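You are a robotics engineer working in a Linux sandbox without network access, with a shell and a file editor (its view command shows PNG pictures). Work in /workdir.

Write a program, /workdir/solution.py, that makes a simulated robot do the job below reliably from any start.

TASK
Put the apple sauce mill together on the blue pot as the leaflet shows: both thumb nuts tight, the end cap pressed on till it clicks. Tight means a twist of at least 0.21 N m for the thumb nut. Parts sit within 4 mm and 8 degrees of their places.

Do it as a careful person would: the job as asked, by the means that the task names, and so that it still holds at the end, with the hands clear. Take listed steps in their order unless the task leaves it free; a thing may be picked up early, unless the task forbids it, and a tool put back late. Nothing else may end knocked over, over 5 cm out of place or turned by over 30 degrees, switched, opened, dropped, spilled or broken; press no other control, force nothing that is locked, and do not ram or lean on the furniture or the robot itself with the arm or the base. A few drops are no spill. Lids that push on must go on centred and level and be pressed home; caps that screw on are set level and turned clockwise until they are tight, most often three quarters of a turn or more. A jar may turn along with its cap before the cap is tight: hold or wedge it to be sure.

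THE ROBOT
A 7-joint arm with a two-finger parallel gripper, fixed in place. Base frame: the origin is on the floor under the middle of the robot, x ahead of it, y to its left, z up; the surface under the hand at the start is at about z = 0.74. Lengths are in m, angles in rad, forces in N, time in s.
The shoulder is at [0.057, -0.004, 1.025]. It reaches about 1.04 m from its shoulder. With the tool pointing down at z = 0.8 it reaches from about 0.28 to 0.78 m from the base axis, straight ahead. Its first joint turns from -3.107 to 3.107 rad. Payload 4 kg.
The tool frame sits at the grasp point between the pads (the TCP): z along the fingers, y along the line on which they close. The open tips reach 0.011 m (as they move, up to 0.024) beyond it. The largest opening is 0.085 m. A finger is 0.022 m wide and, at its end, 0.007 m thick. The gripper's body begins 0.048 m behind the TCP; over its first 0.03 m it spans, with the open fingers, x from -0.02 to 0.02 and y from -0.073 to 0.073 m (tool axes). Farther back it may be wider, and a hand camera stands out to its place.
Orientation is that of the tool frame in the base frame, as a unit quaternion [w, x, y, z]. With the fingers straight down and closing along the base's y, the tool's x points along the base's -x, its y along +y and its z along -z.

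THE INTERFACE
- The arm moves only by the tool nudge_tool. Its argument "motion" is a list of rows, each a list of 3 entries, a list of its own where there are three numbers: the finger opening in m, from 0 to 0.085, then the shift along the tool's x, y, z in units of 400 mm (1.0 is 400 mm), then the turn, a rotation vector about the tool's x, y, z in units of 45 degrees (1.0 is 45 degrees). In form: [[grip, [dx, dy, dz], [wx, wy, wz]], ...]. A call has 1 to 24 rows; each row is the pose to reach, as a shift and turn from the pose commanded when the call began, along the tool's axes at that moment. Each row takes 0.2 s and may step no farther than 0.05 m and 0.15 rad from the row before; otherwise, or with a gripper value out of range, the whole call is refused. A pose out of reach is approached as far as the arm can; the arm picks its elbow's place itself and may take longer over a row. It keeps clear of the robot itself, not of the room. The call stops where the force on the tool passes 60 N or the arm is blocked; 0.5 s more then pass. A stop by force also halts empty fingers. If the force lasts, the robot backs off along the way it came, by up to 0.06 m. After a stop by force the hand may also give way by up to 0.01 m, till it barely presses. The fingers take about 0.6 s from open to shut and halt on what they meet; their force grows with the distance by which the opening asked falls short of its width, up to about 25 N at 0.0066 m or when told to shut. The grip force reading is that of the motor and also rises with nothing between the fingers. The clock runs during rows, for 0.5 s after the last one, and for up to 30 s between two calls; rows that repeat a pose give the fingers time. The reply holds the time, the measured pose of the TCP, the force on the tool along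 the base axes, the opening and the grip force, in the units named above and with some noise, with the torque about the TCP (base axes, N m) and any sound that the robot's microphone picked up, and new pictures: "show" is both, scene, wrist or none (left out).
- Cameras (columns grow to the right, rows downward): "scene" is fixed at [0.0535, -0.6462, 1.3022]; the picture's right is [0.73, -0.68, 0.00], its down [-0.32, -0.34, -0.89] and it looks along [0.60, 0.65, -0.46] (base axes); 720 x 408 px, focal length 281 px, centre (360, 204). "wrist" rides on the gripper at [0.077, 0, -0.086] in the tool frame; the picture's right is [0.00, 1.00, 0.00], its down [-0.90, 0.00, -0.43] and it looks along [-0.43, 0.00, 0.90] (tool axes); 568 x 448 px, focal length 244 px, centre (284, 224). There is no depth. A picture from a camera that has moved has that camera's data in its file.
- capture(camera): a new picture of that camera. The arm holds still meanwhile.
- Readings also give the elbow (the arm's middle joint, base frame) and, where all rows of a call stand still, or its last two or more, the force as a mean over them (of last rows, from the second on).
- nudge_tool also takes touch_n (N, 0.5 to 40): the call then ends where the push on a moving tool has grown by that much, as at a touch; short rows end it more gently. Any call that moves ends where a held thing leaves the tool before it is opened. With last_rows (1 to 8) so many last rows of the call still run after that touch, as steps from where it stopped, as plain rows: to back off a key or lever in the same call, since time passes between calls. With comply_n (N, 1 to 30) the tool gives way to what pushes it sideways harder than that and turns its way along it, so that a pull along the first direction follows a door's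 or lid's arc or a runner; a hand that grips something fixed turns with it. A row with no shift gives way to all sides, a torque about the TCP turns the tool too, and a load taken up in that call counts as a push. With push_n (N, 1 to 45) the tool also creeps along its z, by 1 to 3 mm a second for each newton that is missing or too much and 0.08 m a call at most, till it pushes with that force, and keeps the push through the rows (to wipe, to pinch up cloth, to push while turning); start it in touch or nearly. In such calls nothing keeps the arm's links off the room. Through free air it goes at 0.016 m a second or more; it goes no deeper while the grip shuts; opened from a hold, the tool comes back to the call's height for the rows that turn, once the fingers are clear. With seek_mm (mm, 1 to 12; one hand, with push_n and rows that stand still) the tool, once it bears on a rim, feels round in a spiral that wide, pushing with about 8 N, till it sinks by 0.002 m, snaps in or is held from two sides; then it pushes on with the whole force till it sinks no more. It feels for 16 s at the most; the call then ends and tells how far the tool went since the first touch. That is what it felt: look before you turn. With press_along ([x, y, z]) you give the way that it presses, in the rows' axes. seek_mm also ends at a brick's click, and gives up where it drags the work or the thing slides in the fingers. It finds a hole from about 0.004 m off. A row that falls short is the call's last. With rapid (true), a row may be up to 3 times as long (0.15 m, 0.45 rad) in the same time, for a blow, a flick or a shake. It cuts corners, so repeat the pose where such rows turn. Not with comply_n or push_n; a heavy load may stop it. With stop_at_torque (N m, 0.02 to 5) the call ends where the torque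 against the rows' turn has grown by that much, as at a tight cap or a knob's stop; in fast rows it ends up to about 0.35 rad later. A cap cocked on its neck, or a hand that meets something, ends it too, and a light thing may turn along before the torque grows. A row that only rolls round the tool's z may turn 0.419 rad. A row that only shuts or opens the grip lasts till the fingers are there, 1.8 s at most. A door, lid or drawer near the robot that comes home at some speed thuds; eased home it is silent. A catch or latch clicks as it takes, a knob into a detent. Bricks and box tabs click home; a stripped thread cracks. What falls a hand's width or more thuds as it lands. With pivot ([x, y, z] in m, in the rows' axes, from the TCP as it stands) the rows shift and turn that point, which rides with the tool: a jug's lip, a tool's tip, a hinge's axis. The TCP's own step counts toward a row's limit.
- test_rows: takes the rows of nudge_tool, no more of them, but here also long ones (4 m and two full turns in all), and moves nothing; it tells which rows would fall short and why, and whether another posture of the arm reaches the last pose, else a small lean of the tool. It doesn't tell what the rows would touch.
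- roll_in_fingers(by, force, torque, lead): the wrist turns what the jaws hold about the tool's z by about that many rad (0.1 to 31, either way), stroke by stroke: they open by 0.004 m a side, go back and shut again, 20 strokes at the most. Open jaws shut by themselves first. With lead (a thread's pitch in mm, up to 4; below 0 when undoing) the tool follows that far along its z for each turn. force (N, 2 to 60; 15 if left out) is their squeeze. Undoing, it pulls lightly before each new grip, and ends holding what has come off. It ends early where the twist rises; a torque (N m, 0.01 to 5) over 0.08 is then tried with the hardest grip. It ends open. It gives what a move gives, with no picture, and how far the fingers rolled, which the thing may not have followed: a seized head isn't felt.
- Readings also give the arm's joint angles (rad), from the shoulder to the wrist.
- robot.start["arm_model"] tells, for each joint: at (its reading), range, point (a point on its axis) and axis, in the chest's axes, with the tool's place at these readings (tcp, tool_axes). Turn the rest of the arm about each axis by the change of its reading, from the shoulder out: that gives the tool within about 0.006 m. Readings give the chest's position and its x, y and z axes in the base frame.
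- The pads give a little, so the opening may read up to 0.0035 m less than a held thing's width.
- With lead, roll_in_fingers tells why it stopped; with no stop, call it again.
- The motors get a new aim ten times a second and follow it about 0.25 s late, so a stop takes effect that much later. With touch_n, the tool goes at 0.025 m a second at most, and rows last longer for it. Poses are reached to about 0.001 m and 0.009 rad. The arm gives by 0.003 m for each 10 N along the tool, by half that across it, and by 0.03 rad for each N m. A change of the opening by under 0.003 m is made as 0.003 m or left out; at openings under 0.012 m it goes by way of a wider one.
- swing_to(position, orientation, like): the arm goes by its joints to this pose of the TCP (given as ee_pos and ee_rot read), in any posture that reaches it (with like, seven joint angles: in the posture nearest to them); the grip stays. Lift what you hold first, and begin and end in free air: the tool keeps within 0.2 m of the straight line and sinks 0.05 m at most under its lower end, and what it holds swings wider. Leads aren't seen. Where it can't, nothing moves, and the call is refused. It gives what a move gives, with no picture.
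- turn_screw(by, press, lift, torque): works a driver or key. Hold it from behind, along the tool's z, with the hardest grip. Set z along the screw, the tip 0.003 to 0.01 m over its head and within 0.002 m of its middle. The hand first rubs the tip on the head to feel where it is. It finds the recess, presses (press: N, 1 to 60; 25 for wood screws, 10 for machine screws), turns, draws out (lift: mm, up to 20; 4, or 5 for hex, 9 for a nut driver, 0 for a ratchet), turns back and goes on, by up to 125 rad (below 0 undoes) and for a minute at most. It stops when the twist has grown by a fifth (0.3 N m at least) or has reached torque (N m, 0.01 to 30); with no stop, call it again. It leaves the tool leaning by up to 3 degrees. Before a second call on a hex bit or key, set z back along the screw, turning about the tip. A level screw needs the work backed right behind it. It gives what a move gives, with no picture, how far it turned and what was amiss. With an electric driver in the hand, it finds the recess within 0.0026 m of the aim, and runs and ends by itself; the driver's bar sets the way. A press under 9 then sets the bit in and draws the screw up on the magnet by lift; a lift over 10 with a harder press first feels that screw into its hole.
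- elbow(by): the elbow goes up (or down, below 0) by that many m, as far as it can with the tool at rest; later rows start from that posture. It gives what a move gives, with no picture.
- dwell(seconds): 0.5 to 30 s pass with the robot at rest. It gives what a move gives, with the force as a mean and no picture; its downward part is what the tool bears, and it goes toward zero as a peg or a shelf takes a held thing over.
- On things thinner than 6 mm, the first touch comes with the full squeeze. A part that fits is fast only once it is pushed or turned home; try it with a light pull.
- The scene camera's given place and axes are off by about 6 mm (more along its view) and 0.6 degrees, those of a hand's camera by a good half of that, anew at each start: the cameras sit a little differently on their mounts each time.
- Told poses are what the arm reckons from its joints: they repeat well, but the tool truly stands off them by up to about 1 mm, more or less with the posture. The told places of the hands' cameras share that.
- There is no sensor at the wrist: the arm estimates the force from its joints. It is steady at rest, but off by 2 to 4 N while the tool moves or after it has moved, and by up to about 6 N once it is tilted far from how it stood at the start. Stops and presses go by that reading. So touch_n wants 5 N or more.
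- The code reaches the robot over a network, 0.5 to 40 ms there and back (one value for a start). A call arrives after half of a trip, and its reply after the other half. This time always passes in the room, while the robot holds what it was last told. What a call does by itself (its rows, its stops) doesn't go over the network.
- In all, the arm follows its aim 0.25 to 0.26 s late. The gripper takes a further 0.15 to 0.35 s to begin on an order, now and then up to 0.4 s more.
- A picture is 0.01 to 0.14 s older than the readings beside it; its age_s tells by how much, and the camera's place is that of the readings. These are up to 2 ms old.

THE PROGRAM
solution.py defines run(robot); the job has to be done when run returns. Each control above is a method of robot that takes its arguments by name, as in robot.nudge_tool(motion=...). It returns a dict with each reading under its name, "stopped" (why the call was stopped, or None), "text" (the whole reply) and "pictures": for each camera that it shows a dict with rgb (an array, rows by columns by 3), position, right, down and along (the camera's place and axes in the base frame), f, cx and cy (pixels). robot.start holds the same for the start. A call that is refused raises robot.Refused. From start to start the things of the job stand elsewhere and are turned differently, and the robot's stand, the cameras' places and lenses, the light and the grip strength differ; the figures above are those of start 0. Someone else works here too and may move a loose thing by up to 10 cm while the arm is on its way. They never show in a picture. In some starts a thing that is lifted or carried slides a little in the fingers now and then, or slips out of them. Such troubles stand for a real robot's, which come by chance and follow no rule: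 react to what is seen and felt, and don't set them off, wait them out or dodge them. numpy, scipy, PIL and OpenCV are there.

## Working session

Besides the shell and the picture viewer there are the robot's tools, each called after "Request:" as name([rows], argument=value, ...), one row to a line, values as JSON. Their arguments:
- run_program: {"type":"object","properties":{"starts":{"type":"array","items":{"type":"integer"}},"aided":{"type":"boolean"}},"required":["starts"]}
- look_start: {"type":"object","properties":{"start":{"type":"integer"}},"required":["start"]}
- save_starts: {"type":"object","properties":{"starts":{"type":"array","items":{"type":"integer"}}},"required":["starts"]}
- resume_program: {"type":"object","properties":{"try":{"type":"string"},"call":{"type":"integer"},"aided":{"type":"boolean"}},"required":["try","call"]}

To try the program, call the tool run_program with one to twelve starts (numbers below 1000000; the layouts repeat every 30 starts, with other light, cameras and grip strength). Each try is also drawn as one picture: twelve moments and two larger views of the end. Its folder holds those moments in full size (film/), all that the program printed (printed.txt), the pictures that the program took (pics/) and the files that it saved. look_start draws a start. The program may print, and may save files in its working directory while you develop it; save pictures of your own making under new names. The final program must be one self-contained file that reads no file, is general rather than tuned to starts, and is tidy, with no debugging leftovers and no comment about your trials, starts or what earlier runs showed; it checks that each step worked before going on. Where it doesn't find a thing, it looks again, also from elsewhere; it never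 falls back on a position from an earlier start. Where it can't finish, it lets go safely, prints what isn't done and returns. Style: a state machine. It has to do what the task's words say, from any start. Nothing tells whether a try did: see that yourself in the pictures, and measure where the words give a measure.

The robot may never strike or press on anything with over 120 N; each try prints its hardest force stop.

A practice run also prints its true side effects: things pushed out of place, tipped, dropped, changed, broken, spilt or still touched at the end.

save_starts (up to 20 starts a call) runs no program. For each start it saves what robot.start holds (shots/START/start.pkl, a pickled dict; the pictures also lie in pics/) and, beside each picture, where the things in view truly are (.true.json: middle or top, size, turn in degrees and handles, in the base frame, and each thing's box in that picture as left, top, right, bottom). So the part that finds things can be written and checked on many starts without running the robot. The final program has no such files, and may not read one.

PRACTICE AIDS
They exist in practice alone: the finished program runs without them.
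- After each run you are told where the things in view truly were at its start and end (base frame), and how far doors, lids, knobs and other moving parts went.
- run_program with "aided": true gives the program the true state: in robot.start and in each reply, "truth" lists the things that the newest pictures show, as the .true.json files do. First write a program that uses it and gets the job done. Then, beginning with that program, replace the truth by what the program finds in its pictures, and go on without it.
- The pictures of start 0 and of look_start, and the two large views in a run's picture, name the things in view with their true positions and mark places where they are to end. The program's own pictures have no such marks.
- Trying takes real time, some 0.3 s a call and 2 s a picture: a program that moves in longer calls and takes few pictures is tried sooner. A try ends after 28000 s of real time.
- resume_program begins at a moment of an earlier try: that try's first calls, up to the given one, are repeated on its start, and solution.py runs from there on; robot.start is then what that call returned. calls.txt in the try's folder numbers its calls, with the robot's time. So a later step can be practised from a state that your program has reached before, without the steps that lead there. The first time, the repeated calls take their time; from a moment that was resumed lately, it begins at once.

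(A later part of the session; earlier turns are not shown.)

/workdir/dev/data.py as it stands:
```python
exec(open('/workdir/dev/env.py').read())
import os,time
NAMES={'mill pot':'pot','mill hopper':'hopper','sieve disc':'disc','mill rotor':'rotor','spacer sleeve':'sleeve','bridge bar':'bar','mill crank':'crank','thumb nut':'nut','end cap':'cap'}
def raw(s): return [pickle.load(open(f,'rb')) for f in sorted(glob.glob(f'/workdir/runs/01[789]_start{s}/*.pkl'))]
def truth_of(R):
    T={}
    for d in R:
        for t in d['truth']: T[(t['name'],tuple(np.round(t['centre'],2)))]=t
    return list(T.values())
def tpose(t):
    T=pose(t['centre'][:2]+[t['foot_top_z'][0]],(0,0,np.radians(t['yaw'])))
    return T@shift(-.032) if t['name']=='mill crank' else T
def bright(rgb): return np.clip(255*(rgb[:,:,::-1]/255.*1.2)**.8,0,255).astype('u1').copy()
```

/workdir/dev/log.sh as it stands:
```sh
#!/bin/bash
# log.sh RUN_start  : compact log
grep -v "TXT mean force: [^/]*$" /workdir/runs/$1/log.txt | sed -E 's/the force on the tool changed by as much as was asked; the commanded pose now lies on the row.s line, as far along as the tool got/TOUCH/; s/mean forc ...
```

Request:
run_program(starts=[0,1,2,4,5,6,7,8,9,10])

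```text
start 0: the program ran to its end; ended at 783 s after 465 calls; force stops 0; side effects: none; picture: runs/023_start0/film.png
truly, at the start (base frame, m): mill pot middle [0.744, 0.126, 0.813], turned 5.0 degrees; mill hopper middle [0.753, 0.446, 0.773], turned 169.0 degrees; sieve disc middle [0.523, -0.247, 0.75], turned 115.0 degrees; mill rotor middle [0.557, -0.052, 0.787], turned -170.0 degrees; spacer sleeve middle [0.642, 0.282, 0.755], turned 8.0 degrees; bridge bar middle [0.461, 0.048, 0.745], turned 173.0 degrees; mill crank middle [0.768, -0.014, 0.761], turned -168.0 degrees; thumb nut middle [0.568, 0.442, 0.749], turned -31.0 degrees; thumb nut middle [0.437, 0.259, 0.749], turned -161.0 degrees; end cap middle [0.708, -0.21, 0.748], turned -94.0 degrees; rotor rest middle [0.765, -0.105, 0.756], turned -90.0 degrees
truly, at the end (base frame, m): mill pot middle [0.628, 0.043, 0.813], turned 3.0 degrees; mill hopper middle [0.628, 0.043, 0.832], turned -177.0 degrees; sieve disc middle [0.629, 0.043, 0.812], turned 149.0 degrees; mill rotor middle [0.628, 0.043, 0.855], turned -177.0 degrees; spacer sleeve middle [0.628, 0.043, 0.849], turned -17.0 degrees; bridge bar middle [0.629, 0.043, 0.87], turned -178.0 degrees; mill crank middle [0.594, 0.042, 0.899], turned -177.0 degrees; thumb nut middle [0.732, 0.048, 0.89], turned -71.0 degrees; thumb nut middle [0.524, 0.038, 0.89], turned 172.0 degrees; end cap middle [0.628, 0.044, 0.901], turned 29.0 degrees; rotor rest middle [0.765, -0.105, 0.756], turned -90.0 degrees; topping spoon middle [0.825, -0.29, 0.809], turned -90.0 degrees; topping spoon middle [0.825, -0.34, 0.809], turned -90.0 degrees; apple sauce mill leaflet middle [0.989, 0.076, 0.873], turned -92.0 degrees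; topping spoon middle [0.825, -0.39, 0.809], turned -90.0 degrees; spoon block middle [0.825, -0.395, 0.755], turned -90.0 degrees
carry: the held thing left the tool; the commanded pose is now the measured one
approach: the cap is not where it was
approach: the cap is not where it was
approach: the cap is not where it was
the mill is together, both nuts are tight and the cap has clicked

start 1: the program ran to its end; ended at 540 s after 322 calls; force stops 0; side effects: none; picture: runs/023_start1/film.png
truly, at the start (base frame, m): mill pot middle [0.695, 0.096, 0.813], turned -91.0 degrees; mill hopper middle [0.756, 0.415, 0.773], turned -87.0 degrees; sieve disc middle [0.447, 0.018, 0.75], turned 31.0 degrees; mill rotor middle [0.83, -0.054, 0.787], turned 72.0 degrees; spacer sleeve middle [0.509, 0.152, 0.755], turned -125.0 degrees; bridge bar middle [0.58, 0.1, 0.745], turned -90.0 degrees; mill crank middle [0.645, -0.196, 0.761], turned 80.0 degrees; thumb nut middle [0.403, 0.166, 0.749], turned 150.0 degrees; thumb nut middle [0.443, 0.353, 0.749], turned 110.0 degrees; end cap middle [0.629, -0.123, 0.748], turned 96.0 degrees
truly, at the end (base frame, m): mill pot middle [0.695, 0.096, 0.813], turned -91.0 degrees; mill hopper middle [0.695, 0.095, 0.832], turned -91.0 degrees; sieve disc middle [0.695, 0.096, 0.812], turned 43.0 degrees; mill rotor middle [0.696, 0.096, 0.855], turned 90.0 degrees; spacer sleeve middle [0.696, 0.096, 0.849], turned -132.0 degrees; bridge bar middle [0.696, 0.096, 0.87], turned -91.0 degrees; mill crank middle [0.696, 0.131, 0.899], turned 90.0 degrees; thumb nut middle [0.697, 0.2, 0.89], turned 146.0 degrees; thumb nut middle [0.693, -0.008, 0.89], turned 61.0 degrees; end cap middle [0.696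, 0.097, 0.901], turned 121.0 degrees; rotor rest middle [0.757, -0.081, 0.756], turned -99.0 degrees; topping spoon middle [0.825, -0.29, 0.809], turned -90.0 degrees; topping spoon middle [0.825, -0.34, 0.809], turned -90.0 degrees; apple sauce mill leaflet middle [0.993, 0.108, 0.873], turned -89.0 degrees; topping spoon middle [0.825, -0.39, 0.809], turned -90.0 degrees; spoon block middle [0.825, -0.395, 0.755], turned -90.0 degrees
carry: the held thing left the tool; the commanded pose is now the measured one
approach: the first nut is not where it was
the mill is together, both nuts are tight and the cap has clicked

start 2: the program ran to its end; ended at 1006 s after 599 calls; force stops 0; side effects: none; picture: runs/023_start2/film.png
truly, at the start (base frame, m): mill pot middle [0.69, 0.099, 0.813], turned 139.0 degrees; mill hopper middle [0.651, 0.424, 0.773], turned -78.0 degrees; sieve disc middle [0.58, -0.105, 0.75], turned -90.0 degrees; mill rotor middle [0.658, -0.128, 0.781], turned -118.0 degrees; spacer sleeve middle [0.513, 0.453, 0.755], turned 20.0 degrees; bridge bar middle [0.383, 0.11, 0.745], turned 96.0 degrees; mill crank middle [0.666, -0.211, 0.761], turned 36.0 degrees; thumb nut middle [0.45, 0.161, 0.749], turned -79.0 degrees; thumb nut middle [0.455, 0.461, 0.749], turned -71.0 degrees; end cap middle [0.456, -0.159, 0.748], turned 41.0 degrees
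truly, at the end (base frame, m): mill pot middle [0.659, 0.077, 0.813], turned 136.0 degrees; mill hopper middle [0.659, 0.077, 0.832], turned -43.0 degrees; mill rotor middle [0.657, 0.078, 0.854], turned -43.0 degrees; spacer sleeve middle [0.657, 0.079, 0.849], turned -17.0 degrees; bridge bar middle [0.658, 0.078, 0.87], turned -43.0 degrees; mill crank middle [0.682, 0.055, 0.899], turned -44.0 degrees; thumb nut middle [0.583, 0.149, 0.89], turned -93.0 degrees; thumb nut middle [0.734, 0.005, 0.89], turned -115.0 degrees; end cap middle [0.651, -0.317, 0.75], turned -18.0 degrees; topping spoon middle [0.775, -0.29, 0.809], turned -90.0 degrees; rotor rest middle [0.715, -0.105, 0.756], turned -90.0 degrees; topping spoon middle [0.775, -0.34, 0.809], turned -90.0 degrees; topping spoon middle [0.775, -0.39, 0.809], turned -90.0 degrees; spoon block middle [0.775, -0.395, 0.755], turned -90.0 degrees; apple sauce mill leaflet middle [0.945, 0.016, 0.873], turned -91.0 degrees; topping spoon middle [0.775, -0.44, 0.809], turned -90.0 degrees
carry: stopped in row 4: the held thing left the tool; the commanded pose is now the measured one
approach: the first nut is not where it was
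approach: the cap is not where it was
approach: the cap is not where it was
approach: the cap is not where it was
carry: the held thing left the tool; the commanded pose is now the measured one
approach: the cap is not where it was
approach: the cap is not where it was
approach: the cap is not where it was
approach: the cap is not where it was
not done: fit the cap

start 4: the program ran to its end; ended at 905 s after 507 calls; force stops 0; side effects: none; picture: runs/023_start4/film.png
truly, at the start (base frame, m): mill pot middle [0.711, 0.232, 0.813], turned 98.0 degrees; mill hopper middle [0.725, 0.511, 0.773], turned -84.0 degrees; sieve disc middle [0.502, -0.049, 0.75], turned -120.0 degrees; mill rotor middle [0.554, -0.065, 0.781], turned 87.0 degrees; spacer sleeve middle [0.487, 0.528, 0.755], turned 126.0 degrees; bridge bar middle [0.515, 0.282, 0.745], turned -110.0 degrees; mill crank middle [0.571, -0.175, 0.761], turned 167.0 degrees; thumb nut middle [0.841, 0.312, 0.749], turned 128.0 degrees; thumb nut middle [0.594, 0.466, 0.749], turned 174.0 degrees; end cap middle [0.606, -0.01, 0.748], turned 21.0 degrees
truly, at the end (base frame, m): mill pot middle [0.679, 0.208, 0.813], turned 97.0 degrees; mill hopper middle [0.679, 0.206, 0.832], turned -83.0 degrees; sieve disc middle [0.678, 0.207, 0.812], turned -129.0 degrees; mill rotor middle [0.678, 0.207, 0.854], turned 98.0 degrees; bridge bar middle [0.679, 0.207, 0.87], turned -83.0 degrees; mill crank middle [0.571, -0.175, 0.761], turned 167.0 degrees; thumb nut middle [0.692, 0.104, 0.89], turned 124.0 degrees; thumb nut middle [0.598, 0.003, 0.754], turned 93.0 degrees; end cap middle [0.607, -0.02, 0.748], turned 21.0 degrees
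grasp: the rotor has left the fingers
carry: the held thing left the tool; the commanded pose is now the measured one
set_down: stopped in row 8: the held thing left the tool; the commanded pose is now the measured one
grasp: stopped in row 6: the held thing left the tool; the commanded pose is now the measured one
not done: fit the second nut, fit the crank, fit the cap

start 5: the program ran to its end; ended at 499 s after 302 calls; force stops 0; side effects: none; picture: runs/023_start5/film.png
truly, at the start (base frame, m): mill pot middle [0.757, 0.152, 0.813], turned -79.0 degrees; mill hopper middle [0.778, 0.448, 0.773], turned 95.0 degrees; sieve disc middle [0.619, -0.175, 0.75], turned 166.0 degrees; mill rotor middle [0.628, -0.215, 0.79], turned -12.0 degrees; spacer sleeve middle [0.578, 0.389, 0.755], turned 138.0 degrees; bridge bar middle [0.508, 0.167, 0.745], turned 71.0 degrees; mill crank middle [0.698, -0.034, 0.761], turned -18.0 degrees; thumb nut middle [0.485, 0.351, 0.749], turned 33.0 degrees; thumb nut middle [0.614, 0.036, 0.749], turned -40.0 degrees; end cap middle [0.72, -0.106, 0.748], turned 95.0 degrees
truly, at the end (base frame, m): mill pot middle [0.717, 0.116, 0.813], turned -82.0 degrees; mill hopper middle [0.718, 0.115, 0.832], turned 97.0 degrees; sieve disc middle [0.717, 0.116, 0.812], turned 158.0 degrees; mill rotor middle [0.718, 0.116, 0.854], turned 97.0 degrees; spacer sleeve middle [0.718, 0.116, 0.849], turned 118.0 degrees; bridge bar middle [0.504, 0.168, 0.745], turned 71.0 degrees; mill crank middle [0.698, -0.034, 0.761], turned -18.0 degrees; thumb nut middle [0.485, 0.351, 0.749], turned 33.0 degrees; thumb nut middle [0.614, 0.036, 0.749], turned -40.0 degrees; end cap middle [0.72, -0.106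, 0.748], turned 95.0 degrees
carry: stopped in row 4: the held thing left the tool; the commanded pose is now the measured one
no way to take the bar
no way to take the bar
no way to take the bar
no way to take the bar
no way to take the bar
no way to take the bar
no way to take the bar
not done: fit the bar, fit the first nut, fit the second nut, fit the crank, fit the cap

start 6: the program ran to its end; ended at 441 s after 271 calls; force stops 0; side effects: none; picture: runs/023_start6/film.png
truly, at the start (base frame, m): mill pot middle [0.755, 0.15, 0.813], turned -90.0 degrees; mill hopper middle [0.773, 0.467, 0.773], turned -86.0 degrees; sieve disc middle [0.604, -0.12, 0.75], turned -117.0 degrees; mill rotor middle [0.615, 0.104, 0.787], turned 52.0 degrees; spacer sleeve middle [0.647, 0.199, 0.755], turned -58.0 degrees; bridge bar middle [0.535, 0.2, 0.745], turned -94.0 degrees; mill crank middle [0.547, -0.255, 0.761], turned 15.0 degrees; thumb nut middle [0.637, 0.405, 0.749], turned -128.0 degrees; thumb nut middle [0.584, 0.489, 0.749], turned 140.0 degrees; end cap middle [0.749, -0.241, 0.748], turned 157.0 degrees
truly, at the end (base frame, m): mill pot middle [0.713, 0.073, 0.813], turned -94.0 degrees; mill hopper middle [0.713, 0.072, 0.832], turned -94.0 degrees; sieve disc middle [0.712, 0.073, 0.812], turned -102.0 degrees; mill rotor middle [0.712, 0.074, 0.855], turned 86.0 degrees; spacer sleeve middle [0.713, 0.073, 0.849], turned -65.0 degrees; bridge bar middle [0.712, 0.074, 0.87], turned -94.0 degrees; mill crank middle [0.715, 0.108, 0.899], turned 87.0 degrees; thumb nut middle [0.72, 0.177, 0.89], turned -146.0 degrees; thumb nut middle [0.707, -0.031, 0.89], turned 94.0 degrees; end cap middle [0.713, 0.075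, 0.901], turned -180.0 degrees; rotor rest middle [0.815, -0.055, 0.756], turned -90.0 degrees; topping spoon middle [0.875, -0.24, 0.809], turned -90.0 degrees; topping spoon middle [0.875, -0.29, 0.809], turned -90.0 degrees; topping spoon middle [0.875, -0.34, 0.809], turned -90.0 degrees; spoon block middle [0.875, -0.345, 0.755], turned -90.0 degrees; caddy deck middle [0.715, -0.408, 0.754], turned -90.0 degrees
the mill is together, both nuts are tight and the cap has clicked

start 7: the program ran to its end; ended at 592 s after 339 calls; force stops 0; side effects: none; picture: runs/023_start7/film.png
truly, at the start (base frame, m): mill pot middle [0.686, 0.049, 0.813], turned -90.0 degrees; mill hopper middle [0.691, 0.405, 0.773], turned -82.0 degrees; sieve disc middle [0.412, -0.116, 0.75], turned -164.0 degrees; mill rotor middle [0.447, -0.019, 0.787], turned 89.0 degrees; spacer sleeve middle [0.504, 0.179, 0.755], turned -102.0 degrees; bridge bar middle [0.446, 0.149, 0.745], turned 83.0 degrees; mill crank middle [0.593, -0.21, 0.761], turned 114.0 degrees; thumb nut middle [0.568, 0.173, 0.749], turned 46.0 degrees; thumb nut middle [0.383, 0.282, 0.749], turned -59.0 degrees; end cap middle [0.751, -0.276, 0.748], turned 142.0 degrees
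truly, at the end (base frame, m): mill pot middle [0.686, 0.048, 0.813], turned -90.0 degrees; mill hopper middle [0.687, 0.048, 0.832], turned -90.0 degrees; sieve disc middle [0.686, 0.048, 0.812], turned -131.0 degrees; mill rotor middle [0.686, 0.048, 0.855], turned 92.0 degrees; bridge bar middle [0.686, 0.048, 0.87], turned 90.0 degrees; mill crank middle [0.684, 0.083, 0.899], turned 93.0 degrees; thumb nut middle [0.687, -0.056, 0.89], turned 25.0 degrees; thumb nut middle [0.686, 0.152, 0.89], turned -110.0 degrees; end cap middle [0.686, 0.049, 0.901], turned 176.0 degrees; rotor rest middle [0.715, -0.155, 0.756], turned -90.0 degrees; apple sauce mill leaflet middle [0.918, -0.022, 0.873], turned -83.0 degrees; topping spoon middle [0.775, -0.34, 0.809], turned -90.0 degrees; topping spoon middle [0.775, -0.39, 0.809], turned -90.0 degrees
carry: the held thing left the tool; the commanded pose is now the measured one
the mill is together, both nuts are tight and the cap has clicked

start 8: the program ran to its end; ended at 487 s after 318 calls; force stops 0; side effects: none; picture: runs/023_start8/film.png
truly, at the start (base frame, m): mill pot middle [0.636, 0.106, 0.813], turned -73.0 degrees; mill hopper middle [0.693, 0.461, 0.773], turned 89.0 degrees; sieve disc middle [0.368, 0.061, 0.75], turned -59.0 degrees; mill rotor middle [0.393, -0.149, 0.787], turned 30.0 degrees; spacer sleeve middle [0.409, 0.33, 0.755], turned 110.0 degrees; bridge bar middle [0.486, 0.045, 0.745], turned -89.0 degrees; mill crank middle [0.391, -0.263, 0.761], turned 114.0 degrees; thumb nut middle [0.633, 0.306, 0.749], turned -98.0 degrees; thumb nut middle [0.48, 0.3, 0.749], turned 123.0 degrees; end cap middle [0.593, -0.155, 0.748], turned -63.0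 degrees
truly, at the end (base frame, m): mill pot middle [0.636, 0.106, 0.813], turned -73.0 degrees; mill hopper middle [0.637, 0.105, 0.832], turned 107.0 degrees; sieve disc middle [0.638, 0.106, 0.812], turned -95.0 degrees; mill rotor middle [0.638, 0.106, 0.855], turned 109.0 degrees; bridge bar middle [0.637, 0.106, 0.87], turned -73.0 degrees; mill crank middle [0.628, 0.139, 0.899], turned 107.0 degrees; thumb nut middle [0.606, 0.206, 0.89], turned -108.0 degrees; thumb nut middle [0.666, 0.007, 0.89], turned 95.0 degrees; end cap middle [0.638, 0.107, 0.901], turned -38.0 degrees; rotor rest middle [0.665, -0.105, 0.756], turned -90.0 degrees; topping spoon middle [0.725, -0.29, 0.809], turned -90.0 degrees; apple sauce mill leaflet middle [0.879, 0.09, 0.873], turned -89.0 degrees; topping spoon middle [0.725, -0.34, 0.809], turned -90.0 degrees; topping spoon middle [0.725, -0.39, 0.809], turned -90.0 degrees; spoon block middle [0.725, -0.395, 0.755], turned -90.0 degrees; topping spoon middle [0.725, -0.44, 0.809], turned -90.0 degrees
grasp: stopped in row 5: the held thing left the tool; the commanded pose is now the measured one
the mill is together, both nuts are tight and the cap has clicked

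start 9: the program ran to its end; ended at 736 s after 411 calls; force stops 0; side effects: none; picture: runs/023_start9/film.png
truly, at the start (base frame, m): mill pot middle [0.644, -0.207, 0.813], turned -96.0 degrees; mill hopper middle [0.663, 0.124, 0.773], turned -89.0 degrees; sieve disc middle [0.409, -0.563, 0.75], turned 175.0 degrees; mill rotor middle [0.685, -0.52, 0.755], turned -22.0 degrees; spacer sleeve middle [0.498, -0.095, 0.755], turned 101.0 degrees; bridge bar middle [0.422, -0.3, 0.745], turned -120.0 degrees; mill crank middle [0.544, -0.476, 0.761], turned -116.0 degrees; thumb nut middle [0.326, -0.001, 0.749], turned 175.0 degrees; thumb nut middle [0.736, -0.039, 0.749], turned 129.0 degrees; end cap middle [0.611, -0.562, 0.748], turned 114.0 degrees; rotor rest middle [0.642, -0.398, 0.756], turned -84.0 degrees
truly, at the end (base frame, m): mill pot middle [0.644, -0.207, 0.813], turned -97.0 degrees; mill hopper middle [0.644, -0.208, 0.832], turned -97.0 degrees; sieve disc middle [0.645, -0.207, 0.812], turned -125.0 degrees; mill rotor middle [0.645, -0.208, 0.855], turned -97.0 degrees; bridge bar middle [0.645, -0.207, 0.87], turned -97.0 degrees; mill crank middle [0.641, -0.242, 0.899], turned -97.0 degrees; thumb nut middle [0.632, -0.311, 0.89], turned -162.0 degrees; thumb nut middle [0.656, -0.104, 0.89], turned 121.0 degrees; end cap middle [0.645, -0.208, 0.901], turned 138.0 degrees; apple sauce mill leaflet middle [0.896, -0.247, 0.873], turned -89.0 degrees; rotor rest middle [0.642, -0.398, 0.756], turned -84.0 degrees
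carry: stopped in row 6: the held thing left the tool; the commanded pose is now the measured one
approach: the rotor is not where it was
the mill is together, both nuts are tight and the cap has clicked

start 10: the program ran to its end; ended at 539 s after 340 calls; force stops 0; side effects: none; picture: runs/023_start10/film.png
truly, at the start (base frame, m): mill pot middle [0.576, 0.083, 0.813], turned -90.0 degrees; mill hopper middle [0.736, 0.458, 0.773], turned -85.0 degrees; sieve disc middle [0.459, -0.202, 0.75], turned -141.0 degrees; mill rotor middle [0.724, 0.135, 0.787], turned 94.0 degrees; spacer sleeve middle [0.419, 0.384, 0.755], turned 149.0 degrees; bridge bar middle [0.415, 0.159, 0.745], turned -117.0 degrees; mill crank middle [0.736, -0.205, 0.761], turned 21.0 degrees; thumb nut middle [0.473, 0.345, 0.749], turned 159.0 degrees; thumb nut middle [0.586, 0.335, 0.749], turned -97.0 degrees; end cap middle [0.565, -0.175, 0.748], turned 177.0 degrees
truly, at the end (base frame, m): mill pot middle [0.576, 0.083, 0.813], turned -90.0 degrees; mill hopper middle [0.576, 0.082, 0.832], turned -90.0 degrees; sieve disc middle [0.577, 0.083, 0.812], turned -71.0 degrees; mill rotor middle [0.577, 0.084, 0.855], turned 90.0 degrees; spacer sleeve middle [0.577, 0.084, 0.849], turned 114.0 degrees; bridge bar middle [0.577, 0.083, 0.87], turned -90.0 degrees; mill crank middle [0.577, 0.118, 0.899], turned 90.0 degrees; thumb nut middle [0.576, 0.187, 0.89], turned 134.0 degrees; thumb nut middle [0.575, -0.021, 0.89], turned -129.0 degrees; end cap middle [0.577, 0.084, 0.901], turned -142.0 degrees; rotor rest middle [0.665, -0.105, 0.756], turned -90.0 degrees; topping spoon middle [0.725, -0.29, 0.809], turned -90.0 degrees; apple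 sauce mill leaflet middle [0.879, 0.089, 0.873], turned -87.0 degrees; topping spoon middle [0.725, -0.34, 0.809], turned -90.0 degrees; topping spoon middle [0.725, -0.39, 0.809], turned -90.0 degrees; spoon block middle [0.725, -0.395, 0.755], turned -90.0 degrees
seat: the crank does not go in
approach: the cap is not where it was
the mill is together, both nuts are tight and the cap has clicked
```

```bash
cd /workdir && for s in 0 1 2 4 5 7 8 9; do echo "== $s"; dev/log.sh 023_start$s 170 | grep -B4 -A1 -E ">>> .*(left the)" ; done
```

```text
== 0
[392 #252] conf cap v 73 [0.1 -0.2 0. 0. 0. 0. ] sure 0.59
[394 #254] conf cap v 74 [0.2 0.4 0. 0. 0. 0. ] sure 0.52
[400 #258] held v 75 [0.3 -0.1 0.8 0. 0.3 -0. ] share 0.82 w20.1
[404 #260] TXT heard: thud / stopped: the held thing left the tool; the commanded pose is now the measured one | z968.7 F [2.8 2.2 -0.7] w0.0
[404 #260] >>> carry: the held thing left the tool; the commanded pose is now the measured one
[404 #260] RECOVER 
== 1
[226 #125] conf bar v 37 [-0.4 0.5 0. 0. 0. 0.1] sure 0.57
[228 #127] conf bar v 38 [-0.4 0. 0. 0. 0. 0. ] sure 0.52
[234 #131] held v 39 [-0.7 -0.1 2.2 -0.1 -0. 0.2] share 0.82 w24.0
[239 #133] TXT heard: thud / stopped: the held thing left the tool; the commanded pose is now the measured one | z934.2 F [-2.4 -6.3 -0.1] w0.0
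[239 #133] >>> carry: the held thing left the tool; the commanded pose is now the measured one
[239 #133] RECOVER 
== 2
[192 #93] conf disc v 27 [-0. 0. 0. 0. 0. 0.] sure 0.58
[194 #95] conf disc v 28 [0.2 0.2 0. 0. 0. 0. ] sure 0.52
[200 #99] held v 29 [-0.1 -0. 0.8 -0.2 -0.3 -0.1] share 0.74 w19.8
[202 #100] TXT stopped in row 4: the held thing left the tool; the commanded pose is now the measured one | z899.0 F [-0.1 -0.4 -1.8] w0.0
[202 #100] >>> carry: stopped in row 4: the held thing left the tool; the commanded pose is now the measured one
[202 #100] RECOVER 
--
[704 #427] conf cap v 126 [0.2 0. 0. 0. 0. 0. ] sure 0.59
[705 #429] conf cap v 127 [0. -0.2 0. 0. 0. 0. ] sure 0.28
[711 #433] held v 128 [-0.2 -0.1 0.4 0. -0.2 0. ] share 0.83 w19.8
[715 #435] TXT heard: thud / stopped: the held thing left the tool; the commanded pose is now the measured one | z970.1 F [1.8 -1.2 -1.7] w0.0
[715 #435] >>> carry: the held thing left the tool; the commanded pose is now the measured one
[715 #435] RECOVER 
== 4
[192 #107] MOVE fit rotor pitch 0 cost 0.2 lean 0>0 from [486. -279.6 738.9] to [679.5 207.5 807. ]
[192 #107] APPROACH rotor
[198 #111] conf rotor v 32 [-0.2 -0.2 -0.1 0.1 0.2 0. ] sure 0.50
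[199 #113] conf rotor v 33 [-0.1 0.2 0.3 -0. -0.1 0.1] sure 0.56
[205 #117] >>> grasp: the rotor has left the fingers
[205 #117] RECOVER 
--
[407 #238] conf nut v 69 [0.3 0.1 0. 0. 0. 0. ] sure 0.59
[409 #240] conf nut v 70 [-0. 0.2 0. 0. 0. 0. ] sure 0.55
[415 #244] held v 71 [-0.3 -0.1 -0.1 -0. 0.8 0. ] share 0.66 w27.6
[418 #246] TXT heard: thud / stopped: the held thing left the tool; the commanded pose is now the measured one | z947.8 F [-1.5 -0.8 -0.7] w0.0
[418 #246] >>> carry: the held thing left the tool; the commanded pose is now the measured one
[418 #246] RECOVER 
--
[512 #289] held v 84 [-0.9 0. 0.8 -0.1 -0.5 0.1] share 0.46 w27.9
[521 #293] SET_DOWN 
[521 #294] held v 85 [-0.9 -0.1 0.9 -0.1 0.5 0. ] share 0.43 w27.9
[523 #295] TXT stopped in row 8: the held thing left the tool; the commanded pose is now the measured one | z784.9 F [1.4 1.7 -3.3] w0.0
[523 #295] >>> set_down: stopped in row 8: the held thing left the tool; the commanded pose is now the measured one
[523 #295] RECOVER 
--
[647 #359] APPROACH second nut
[655 #363] conf nut v 104 [-0.5 -0.1 -0.8 -2.5 -1.7 3. ] sure 0.40
[657 #365] conf nut v 105 [0.6 -0.5 0. 3.1 1. -1.2] sure 0.51
[663 #368] TXT stopped in row 6: the held thing left the tool; the commanded pose is now the measured one | z812.8 F [-0.3 0. -1.3] w0.0
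[663 #368] >>> grasp: stopped in row 6: the held thing left the tool; the commanded pose is now the measured one
[663 #368] RECOVER 
== 5
[264 #155] conf bar v 44 [-1.4 0.1 0. 0. 0. 0.1] sure 0.59
[266 #157] conf bar v 45 [0.3 0.2 0. 0. 0. -0.1] sure 0.57
[272 #161] held v 46 [-0.2 -0.2 1.6 -0. -0.5 0. ] share 0.84 w24.1
[274 #162] TXT stopped in row 4: the held thing left the tool; the commanded pose is now the measured one | z879.5 F [0.3 1.5 -0.7] w0.0
[274 #162] >>> carry: stopped in row 4: the held thing left the tool; the commanded pose is now the measured one
[274 #162] RECOVER 
== 7
[286 #165] conf nut v 49 [-0.2 0.3 0. 0. 0. 0. ] sure 0.61
[287 #167] conf nut v 50 [0.4 -0. 0. 0. 0. 0. ] sure 0.57
[294 #171] held v 51 [-0.2 -0. 1. -0. 0.6 -0. ] share 0.71 w27.1
[299 #173] TXT heard: thud / stopped: the held thing left the tool; the commanded pose is now the measured one | z949.9 F [2. -1.8 0.3] w0.0
[299 #173] >>> carry: the held thing left the tool; the commanded pose is now the measured one
[299 #173] RECOVER 
== 8
[322 #215] APPROACH crank
[327 #219] conf crank v 59 [-0.4 -0.7 0. 0. 0. -0.6] sure 0.46
[329 #221] conf crank v 60 [0.2 -0. 0. 0. 0. 0.2] sure 0.41
[335 #224] TXT stopped in row 5: the held thing left the tool; the commanded pose is now the measured one | z807.1 F [-0.6 1.4 -0.3] w0.0
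[335 #224] >>> grasp: stopped in row 5: the held thing left the tool; the commanded pose is now the measured one
[335 #224] RECOVER 
== 9
[198 #86] conf disc v 27 [-0. -0.6 0. 0. 0. 0. ] sure 0.55
[200 #88] conf disc v 28 [0.2 0.2 0. 0. 0. 0. ] sure 0.46
[206 #92] held v 29 [0. -0.1 0.9 -0.1 -0.3 -0.1] share 0.68 w20.0
[208 #93] TXT heard: thud / stopped in row 6: the held thing left the tool; the commanded pose is now the measured one | z948.6 F [0. -0.3 0.8] w0.0
[208 #93] >>> carry: stopped in row 6: the held thing left the tool; the commanded pose is now the measured one
[208 #93] RECOVER 
```

```bash
cd /workdir && dev/log.sh 023_start0 190 | sed -n '/\[404 #260\] RECOVER/,$p' | grep -v -E "conf (pot|hopper)" | head -70; echo; dev/log.sh 023_start10 190 | sed -n '/APPROACH crank/,$p' | head -90
```

```text
[404 #260] RECOVER 
[404 #260] SURVEY 
[430 #280] mill v 81 [0.1 0.1 -0. ] share 0.60
[430 #280] search cap 0.45 [684.7 -336.1 740. ] lean 0 yaw 0
[430 #280] search cap 0.47 [685.5 -333.9 743.8] lean 8 yaw -23
[430 #280] search cap 0.51 [684.7 -341.4 750.1] lean 93 yaw 158
[430 #280] search cap 0.39 [684. -333.3 756.2] lean 170 yaw -8
[430 #280] found {'pot': [628, 44, 740], 'cap': [685, -341, 750, 93]} cpu 3
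[430 #280] EXAMINE 
[459 #290] conf cap v 84 [0.7 -0.1 -0.9 3.1 -0. -0.8] sure 0.57
[459 #290] search cap 0.40 [685.9 -333.3 740. ] lean 0 yaw 0
[459 #290] search cap 0.44 [685.9 -329.4 746.2] lean 13 yaw 8
[459 #290] search cap 0.57 [685.7 -339.9 747.3] lean 67 yaw -133
[459 #290] search cap 0.35 [685.2 -332.9 751.2] lean 135 yaw -9
[459 #290] MOVE park cap pitch -38 cost 2.4 lean 67>0 from [685.7 -339.9 747.3] to [497.7 160. 740. ]
[459 #290] APPROACH cap
[475 #294] conf cap v 85 [-0.4 0.4 0.1 -1.8 0. 0.4] sure 0.43
[477 #296] conf cap v 86 [-0.1 -1.6 2.2 -20.3 0.2 -1.7] sure 0.64
[477 #296] MOVE park cap pitch 45 cost 2.6 lean 89>0 from [685.2 -341.1 749.5] to [597.7 -120. 740. ]
[477 #296] APPROACH cap
[488 #299] conf cap v 87 [0. 0.3 0.2 -1.5 -0.1 0.4] sure 0.13
[488 #299] >>> approach: the cap is not where it was
[488 #299] RECOVER 
[491 #301] SURVEY 
[520 #322] mill v 93 [0.2 0. -0. ] share 0.61
[520 #322] search cap 0.43 [685.2 -336. 740. ] lean 0 yaw 0
[520 #322] search cap 0.44 [686.2 -333.9 744. ] lean 10 yaw -2
[520 #322] search cap 0.48 [684.9 -341.6 749.2] lean 91 yaw 4
[520 #322] search cap 0.37 [684.2 -333.2 756.3] lean 169 yaw 6
[520 #322] found {'pot': [628, 44, 740], 'cap': [685, -342, 749, 91]} cpu 3
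[520 #322] EXAMINE 
[550 #332] conf cap v 96 [0.4 0.3 -0.3 2.4 -1.1 1.5] sure 0.57
[550 #332] search cap 0.40 [685.3 -333.3 740. ] lean 0 yaw 0
[550 #332] search cap 0.46 [685.8 -331.7 743.5] lean 11 yaw 15
[550 #332] search cap 0.43 [693. -332.8 751.1] lean 75 yaw 42
[550 #332] search cap 0.37 [684.5 -333. 750.9] lean 132 yaw 2
[550 #332] MOVE park cap pitch 53 cost 2.7 lean 89>0 from [685.3 -341.4 748.9] to [617.7 220. 740. ]
[550 #332] APPROACH cap
[555 #336] conf cap v 97 [0. 0.1 0.7 -1.8 0.8 -1.7] sure 0.25
[555 #336] >>> approach: the cap is not where it was
[555 #336] RECOVER 
[559 #338] SURVEY 
[586 #357] mill v 103 [-0.1 -0.1 -0. ] share 0.61
[586 #357] search cap 0.43 [684.8 -336.3 740. ] lean 0 yaw 0
[586 #357] search cap 0.44 [685.9 -334.5 743.6] lean 9 yaw -12
[586 #357] search cap 0.52 [684.7 -342.2 749.7] lean 97 yaw 150
[586 #357] search cap 0.36 [684.3 -334.6 755.2] lean 172 yaw -1
[586 #357] found {'pot': [628, 44, 740], 'cap': [685, -342, 750, 97]} cpu 3
[586 #357] EXAMINE 
[616 #367] conf cap v 106 [0.7 0.6 0.1 4. 1.1 0.1] sure 0.55
[616 #367] search cap 0.37 [685.6 -333.5 740. ] lean 0 yaw 0
[616 #367] search cap 0.44 [686. -329.4 746.6] lean 14 yaw 3
[616 #367] search cap 0.55 [685.3 -340.9 749.7] lean 86 yaw -38
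[616 #367] search cap 0.34 [686. -332.5 750. ] lean 147 yaw 27
[616 #367] MOVE park cap pitch 45 cost 2.6 lean 86>0 from [685.3 -340.9 749.7] to [597.7 -120. 740. ]
[616 #367] APPROACH cap
[622 #371] conf cap v 107 [-0.3 0.4 0. -1.5 0.2 -1.3] sure 0.21
[622 #371] >>> approach: the cap is not where it was
[622 #371] RECOVER 
[626 #373] SURVEY 
[652 #392] mill v 113 [0. -0. 0.] share 0.61
[652 #392] search cap 0.44 [685.1 -335.8 740. ] lean 0 yaw 0
[652 #392] search cap 0.44 [685.1 -335.8 740. ] lean 0 yaw 0
[652 #392] search cap 0.51 [684.9 -342.2 748.8] lean 96 yaw 20
[652 #392] search cap 0.37 [684. -332.1 757.4] lean 169 yaw -4
[652 #392] found {'pot': [628, 44, 740], 'cap': [685, -342, 749, 96]} cpu 3
[652 #392] EXAMINE 
[681 #402] conf cap v 116 [0.6 0.6 0.5 3.9 -1.1 0.9] sure 0.56
[681 #402] search cap 0.38 [685.6 -332.4 740. ] lean 0 yaw 0
[681 #402] search cap 0.45 [686. -333.4 742.4] lean 8 yaw 21

[295 #182] APPROACH crank
[301 #186] conf crank v 55 [0.6 -0.5 0. 0. 0. 0.1] sure 0.56
[303 #188] conf crank v 56 [0.4 0.1 0. 0. 0. -0.2] sure 0.39
[309 #192] held v 57 [0.5 0. 0.6 0.3 -0.2 0.8] share 0.61 w23.6
[315 #196] held v 58 [0.1 -0.3 0.6 0.3 0.4 -0.1] share 0.53 w23.6
[315 #196] mill v 58 [0.1 -0.3 0. ] share 0.67
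[317 #198] held v 59 [-4. 0.3 4.5 -0.3 -0.1 0. ] share 0.60 w23.6
[317 #198] mill v 59 [0.1 0.4 -0. ] share 0.65
[321 #200] lowered [-0.5 0.1 -6.7] free
[323 #202] held v 60 [-4.6 0.1 6.7 -0.2 -1.6 -0.1] share 0.56 w23.6
[323 #202] mill v 60 [-0.3 -0.1 -0. ] share 0.67
[326 #204] lowered [0.3 0. -7.3] free
[328 #206] held v 61 [-4.6 0.1 6.8 -0.2 -1.3 -0.2] share 0.56 w23.6
[328 #206] mill v 61 [0.1 0.2 -0. ] share 0.65
[332 #208] lowered [0.7 0.4 -7.2] free
[334 #210] held v 62 [-3.6 0.2 5.1 -0.5 -5.9 0.8] share 0.67 w23.6
[334 #210] mill v 62 [-0.1 -0.3 -0. ] share 0.64
[338 #212] lowered [-0.9 0.3 -6.1] free
[340 #214] held v 63 [-3.8 0.1 5.5 -0.5 -6.8 0.8] share 0.62 w23.6
[340 #214] mill v 63 [0.2 -0.1 -0. ] share 0.67
[344 #216] lowered [-0.4 1. -7.2] free
[346 #218] held v 64 [-3.9 0.3 6. -0.7 -7. 0.9] share 0.55 w23.6
[346 #218] mill v 64 [0. 0.1 -0. ] share 0.66
[350 #220] lowered [0.3 -0.6 -7.2] free
[352 #222] held v 65 [-4.1 0.4 6.2 -0.6 -7.2 0.9] share 0.59 w23.6
[352 #222] mill v 65 [0.1 0.1 -0. ] share 0.66
[356 #224] lowered [1.3 1. -6.9] free
[358 #226] held v 66 [-0.5 0.2 2.3 -0.7 -17.5 0.9] share 0.64 w23.6
[358 #226] mill v 66 [-0.1 -0. 0. ] share 0.69
[361 #228] lowered [-0.3 -0.6 -4.9] free
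[363 #229] short by [0.9 0.7 1.9]
[363 #229] >>> seat: the crank does not go in
[363 #229] RECOVER 
[369 #232] SET_DOWN 
[369 #233] held v 67 [-0.9 0.1 3.7 -0.8 -18.7 0.9] share 0.74 w23.6
[374 #235] lowered [1. -0.5 -3.9] free
[378 #237] short by [0.1 -0.7 3.2]
[378 #238] conf crank v 68 [-0.4 0.4 0. 0. 0. -0.2] sure 0.48
[378 #238] MOVE fit crank pitch 8 cost 1.3 lean 0>0 from [706.3 -217.8 740. ] to [576.4 83.4 879. ]
[378 #238] APPROACH crank
[382 #241] conf crank v 69 [0.3 -0.2 0. 0. 0. 0. ] sure 0.57
[384 #243] conf crank v 70 [0.3 0.2 0. 0. 0. -0.2] sure 0.40
[390 #247] held v 71 [0.6 0. 0.4 0.1 -0.1 0.6] share 0.58 w23.6
[396 #251] held v 72 [0. -0.3 0.6 0.2 0.5 -0.2] share 0.55 w23.6
[396 #251] mill v 72 [-0. -0.7 0. ] share 0.69
[398 #253] held v 73 [-0.1 -0.3 0.6 0.3 0.5 -0.3] share 0.53 w23.6
[398 #253] mill v 73 [-0. 0.6 0. ] share 0.67
[402 #255] TXT stopped in row 9: TOUCH | z917.1 F [-1.3 -0.6 -1. ] w23.6
[402 #255] lowered [0.3 -0. -2.9] stop
[405 #258] fit crank v 74 [-1.1 -0.1 0. 0. 0. -0.9] share 0.52
[405 #258] >>> the crank is in place
[405 #258] MOVE fit cap pitch 0 cost 0.4 lean 0>0 from [564.4 -175.3 740. ] to [576.4 83.3 892. ]
[405 #258] APPROACH cap
[410 #262] conf cap v 75 [0.2 -0.1 0. 0. 0. 0. ] sure 0.59
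[412 #264] conf cap v 76 [0. 0.2 0. 0. 0. 0. ] sure 0.00
[412 #264] >>> approach: the cap is not where it was
[412 #264] RECOVER 
[416 #266] SURVEY 
[440 #285] mill v 82 [0.1 -0.4 0. ] share 0.58
[440 #285] search cap 0.70 [564.4 -175.5 740. ] lean 0 yaw 0
[440 #285] found {'pot': [575, 83, 740], 'cap': [564, -176, 740]} cpu 2
[440 #285] EXAMINE 
[467 #296] conf cap v 85 [0.2 0.1 0. 0. 0. 0. ] sure 0.70
[467 #296] search cap 0.70 [564.6 -175.4 740. ] lean 0 yaw 0
[467 #296] search cap 0.74 [564.3 -175.1 739.4] lean 3 yaw -3
[467 #296] search cap 0.45 [558.1 -172.5 745.4] lean 81 yaw 117
[467 #296] search cap 0.52 [564.4 -175.4 753.3] lean 179 yaw -16
[467 #296] MOVE fit cap pitch 8 cost 0.4 lean 3>0 from [564.3 -175.1 739.4] to [576.5 82.9 892. ]
[467 #296] APPROACH cap
[477 #300] conf cap v 86 [0.1 0.1 -0.1 -1.3 -2. 0.4] sure 0.60
[479 #302] conf cap v 87 [0.2 -0.3 -0.2 -0.4 -1.3 0.2] sure 0.71
[485 #306] held v 88 [-0.2 0.1 -0.1 -0.1 -0.2 -0. ] share 0.72 w20.0
[490 #310] held v 89 [-0.2 0.2 -0. -0.1 -0.2 -0. ] share 0.67 w20.0
[490 #310] mill v 89 [-0.2 -0.1 0. ] share 0.61
[492 #312] held v 90 [-0.2 0.2 0.2 -0. -0.3 -0. ] share 0.63 w20.0
[492 #312] mill v 90 [0.1 0.3 -0. ] share 0.59
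[495 #314] TXT stopped in row 5: TOUCH | z920.5 F [0. -1.7 0.1] w19.6
[495 #314] lowered [0.4 0.4 1.2] stop
[498 #317] fit cap v 91 [-0.9 0.3 0. 0. 0. -0. ] share 0.44
[498 #317] >>> the cap is in place
[498 #317] PRESS 
[502 #321] mill v 92 [0.2 0.1 0. ] share 0.64
[505 #323] TXT stopped in row 5: TOUCH | z934.2 F [-0.9 -1.7 -0.8] w0.0
[509 #324] TXT heard: snap | z932.4 F [-11.1 -4.6 45.3] w0.0
[510 #325] short by [0.7 0.1 28.1]
[512 #326] FINISH 
[539 #341] fit bar v 96 [0.1 -1.8 0. 0. 0. -0.1] share 0.70
[539 #341] fit nut v 96 [-0.4 -0.8 0. 0. 0. -0. ] share 0.71
[539 #341] fit nut v 96 [-0.3 -0.3 0. 0. 0. 0. ] share 0.68
[539 #341] fit crank v 96 [0.1 1.2 0. 0. 0. 0.6] share 0.54
```

```bash
cd /workdir && cat dev/v.py dev/crops.py dev/lib.py | head -70; python dev/v.py 023_start10 '[58,59,60,62,66,76]' 1.0 1
```

```text
exec(open('/workdir/dev/lib.py').read())
if __name__=='__main__':
    ids=eval(sys.argv[2]);z=float(sys.argv[3]) if len(sys.argv)>3 else 1
    box=eval(sys.argv[5]) if len(sys.argv)>5 else None
    ims=[draw(loadv(sys.argv[1],i),z,len(sys.argv)<5 or sys.argv[4]=='1',box) for i in ids]
    cv2.imwrite('/workdir/pics/a.png',grid(ims,min(len(ims),max(1,1750//ims[0].shape[1]))))
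# crops.py RUN ids '(x,y,z)'mm [half mm] [marks]
exec(open('/workdir/dev/lib.py').read())
if __name__=='__main__':
    ims=crops(sys.argv[1],eval(sys.argv[2]),np.array(eval(sys.argv[3]))/1e3,float(sys.argv[4])/1e3 if len(sys.argv)>4 else .025,marks=len(sys.argv)>5)
    cv2.imwrite('/workdir/pics/a.png',grid(ims,min(7,len(ims))))
exec(open('/workdir/dev/data.py').read())
def loadv(run,i):
    d=pickle.load(open(f'/workdir/runs/{run}/v{i:03d}.pkl','rb'));pc=dict(d['pc']);pc['rgb']=cv2.imdecode(pc['rgb'],1)
    v=View(pc,d['width'],d['mount']);v.id=i;d['view']=v;return d
def draw(d,zoom=1.0,marks=True,box=None):
    v=d['view'];im=bright(v.rgb);x0,y0,x1,y1=box or (0,0,568,448)
    im=cv2.resize(im[y0:y1,x0:x1],None,fx=zoom,fy=zoom,interpolation=cv2.INTER_CUBIC)
    P=dict(d['poses'])
    if d['held'] is not None: P[d['move'][0]]=d['tool']@d['held']
    for n,T in P.items() if marks else ():
        cov=[apply(U,SHAPES[kind_of(m)].triangles) for m,U in P.items() if m!=n and distance(U,T)<.2]
        i,uv,_,w=v.edges(SHAPES[kind_of(n)],inv(v.camera)@T,cover=np.concatenate(cov) if cov else None)
        col=(0,255,255) if d['held'] is not None and n==d['move'][0] else (255,255,0)
        for p in ((uv-[x0,y0]+.5)*zoom-.5)[::2]: cv2.circle(im,(int(p[0]*16),int(p[1]*16)),10,col,-1,cv2.LINE_AA,4)
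    cv2.putText(im,'%d %s'%(v.id,d['state']),(4,16),0,.55,(0,0,255),2);return im
def crops(run,ids,P,half=.025,size=240,marks=False):
    out=[]
    for i in ids:
        d=loadv(run,i);v=d['view'];uv=v.project(np.array(P));r=int(half*v.f/max(apply(inv(v.camera),P)[2],.02))
        u,w=np.round(uv).astype(int)
        if r<u<568-r and r<w<448-r and v.free[w,u]: out.append(cv2.resize(draw(d,size/(2*r),marks,(u-r,w-r,u+r,w+r)),(size,size)))
    return out
np.set_printoptions(precision=2,suppress=True,linewidth=200)
```

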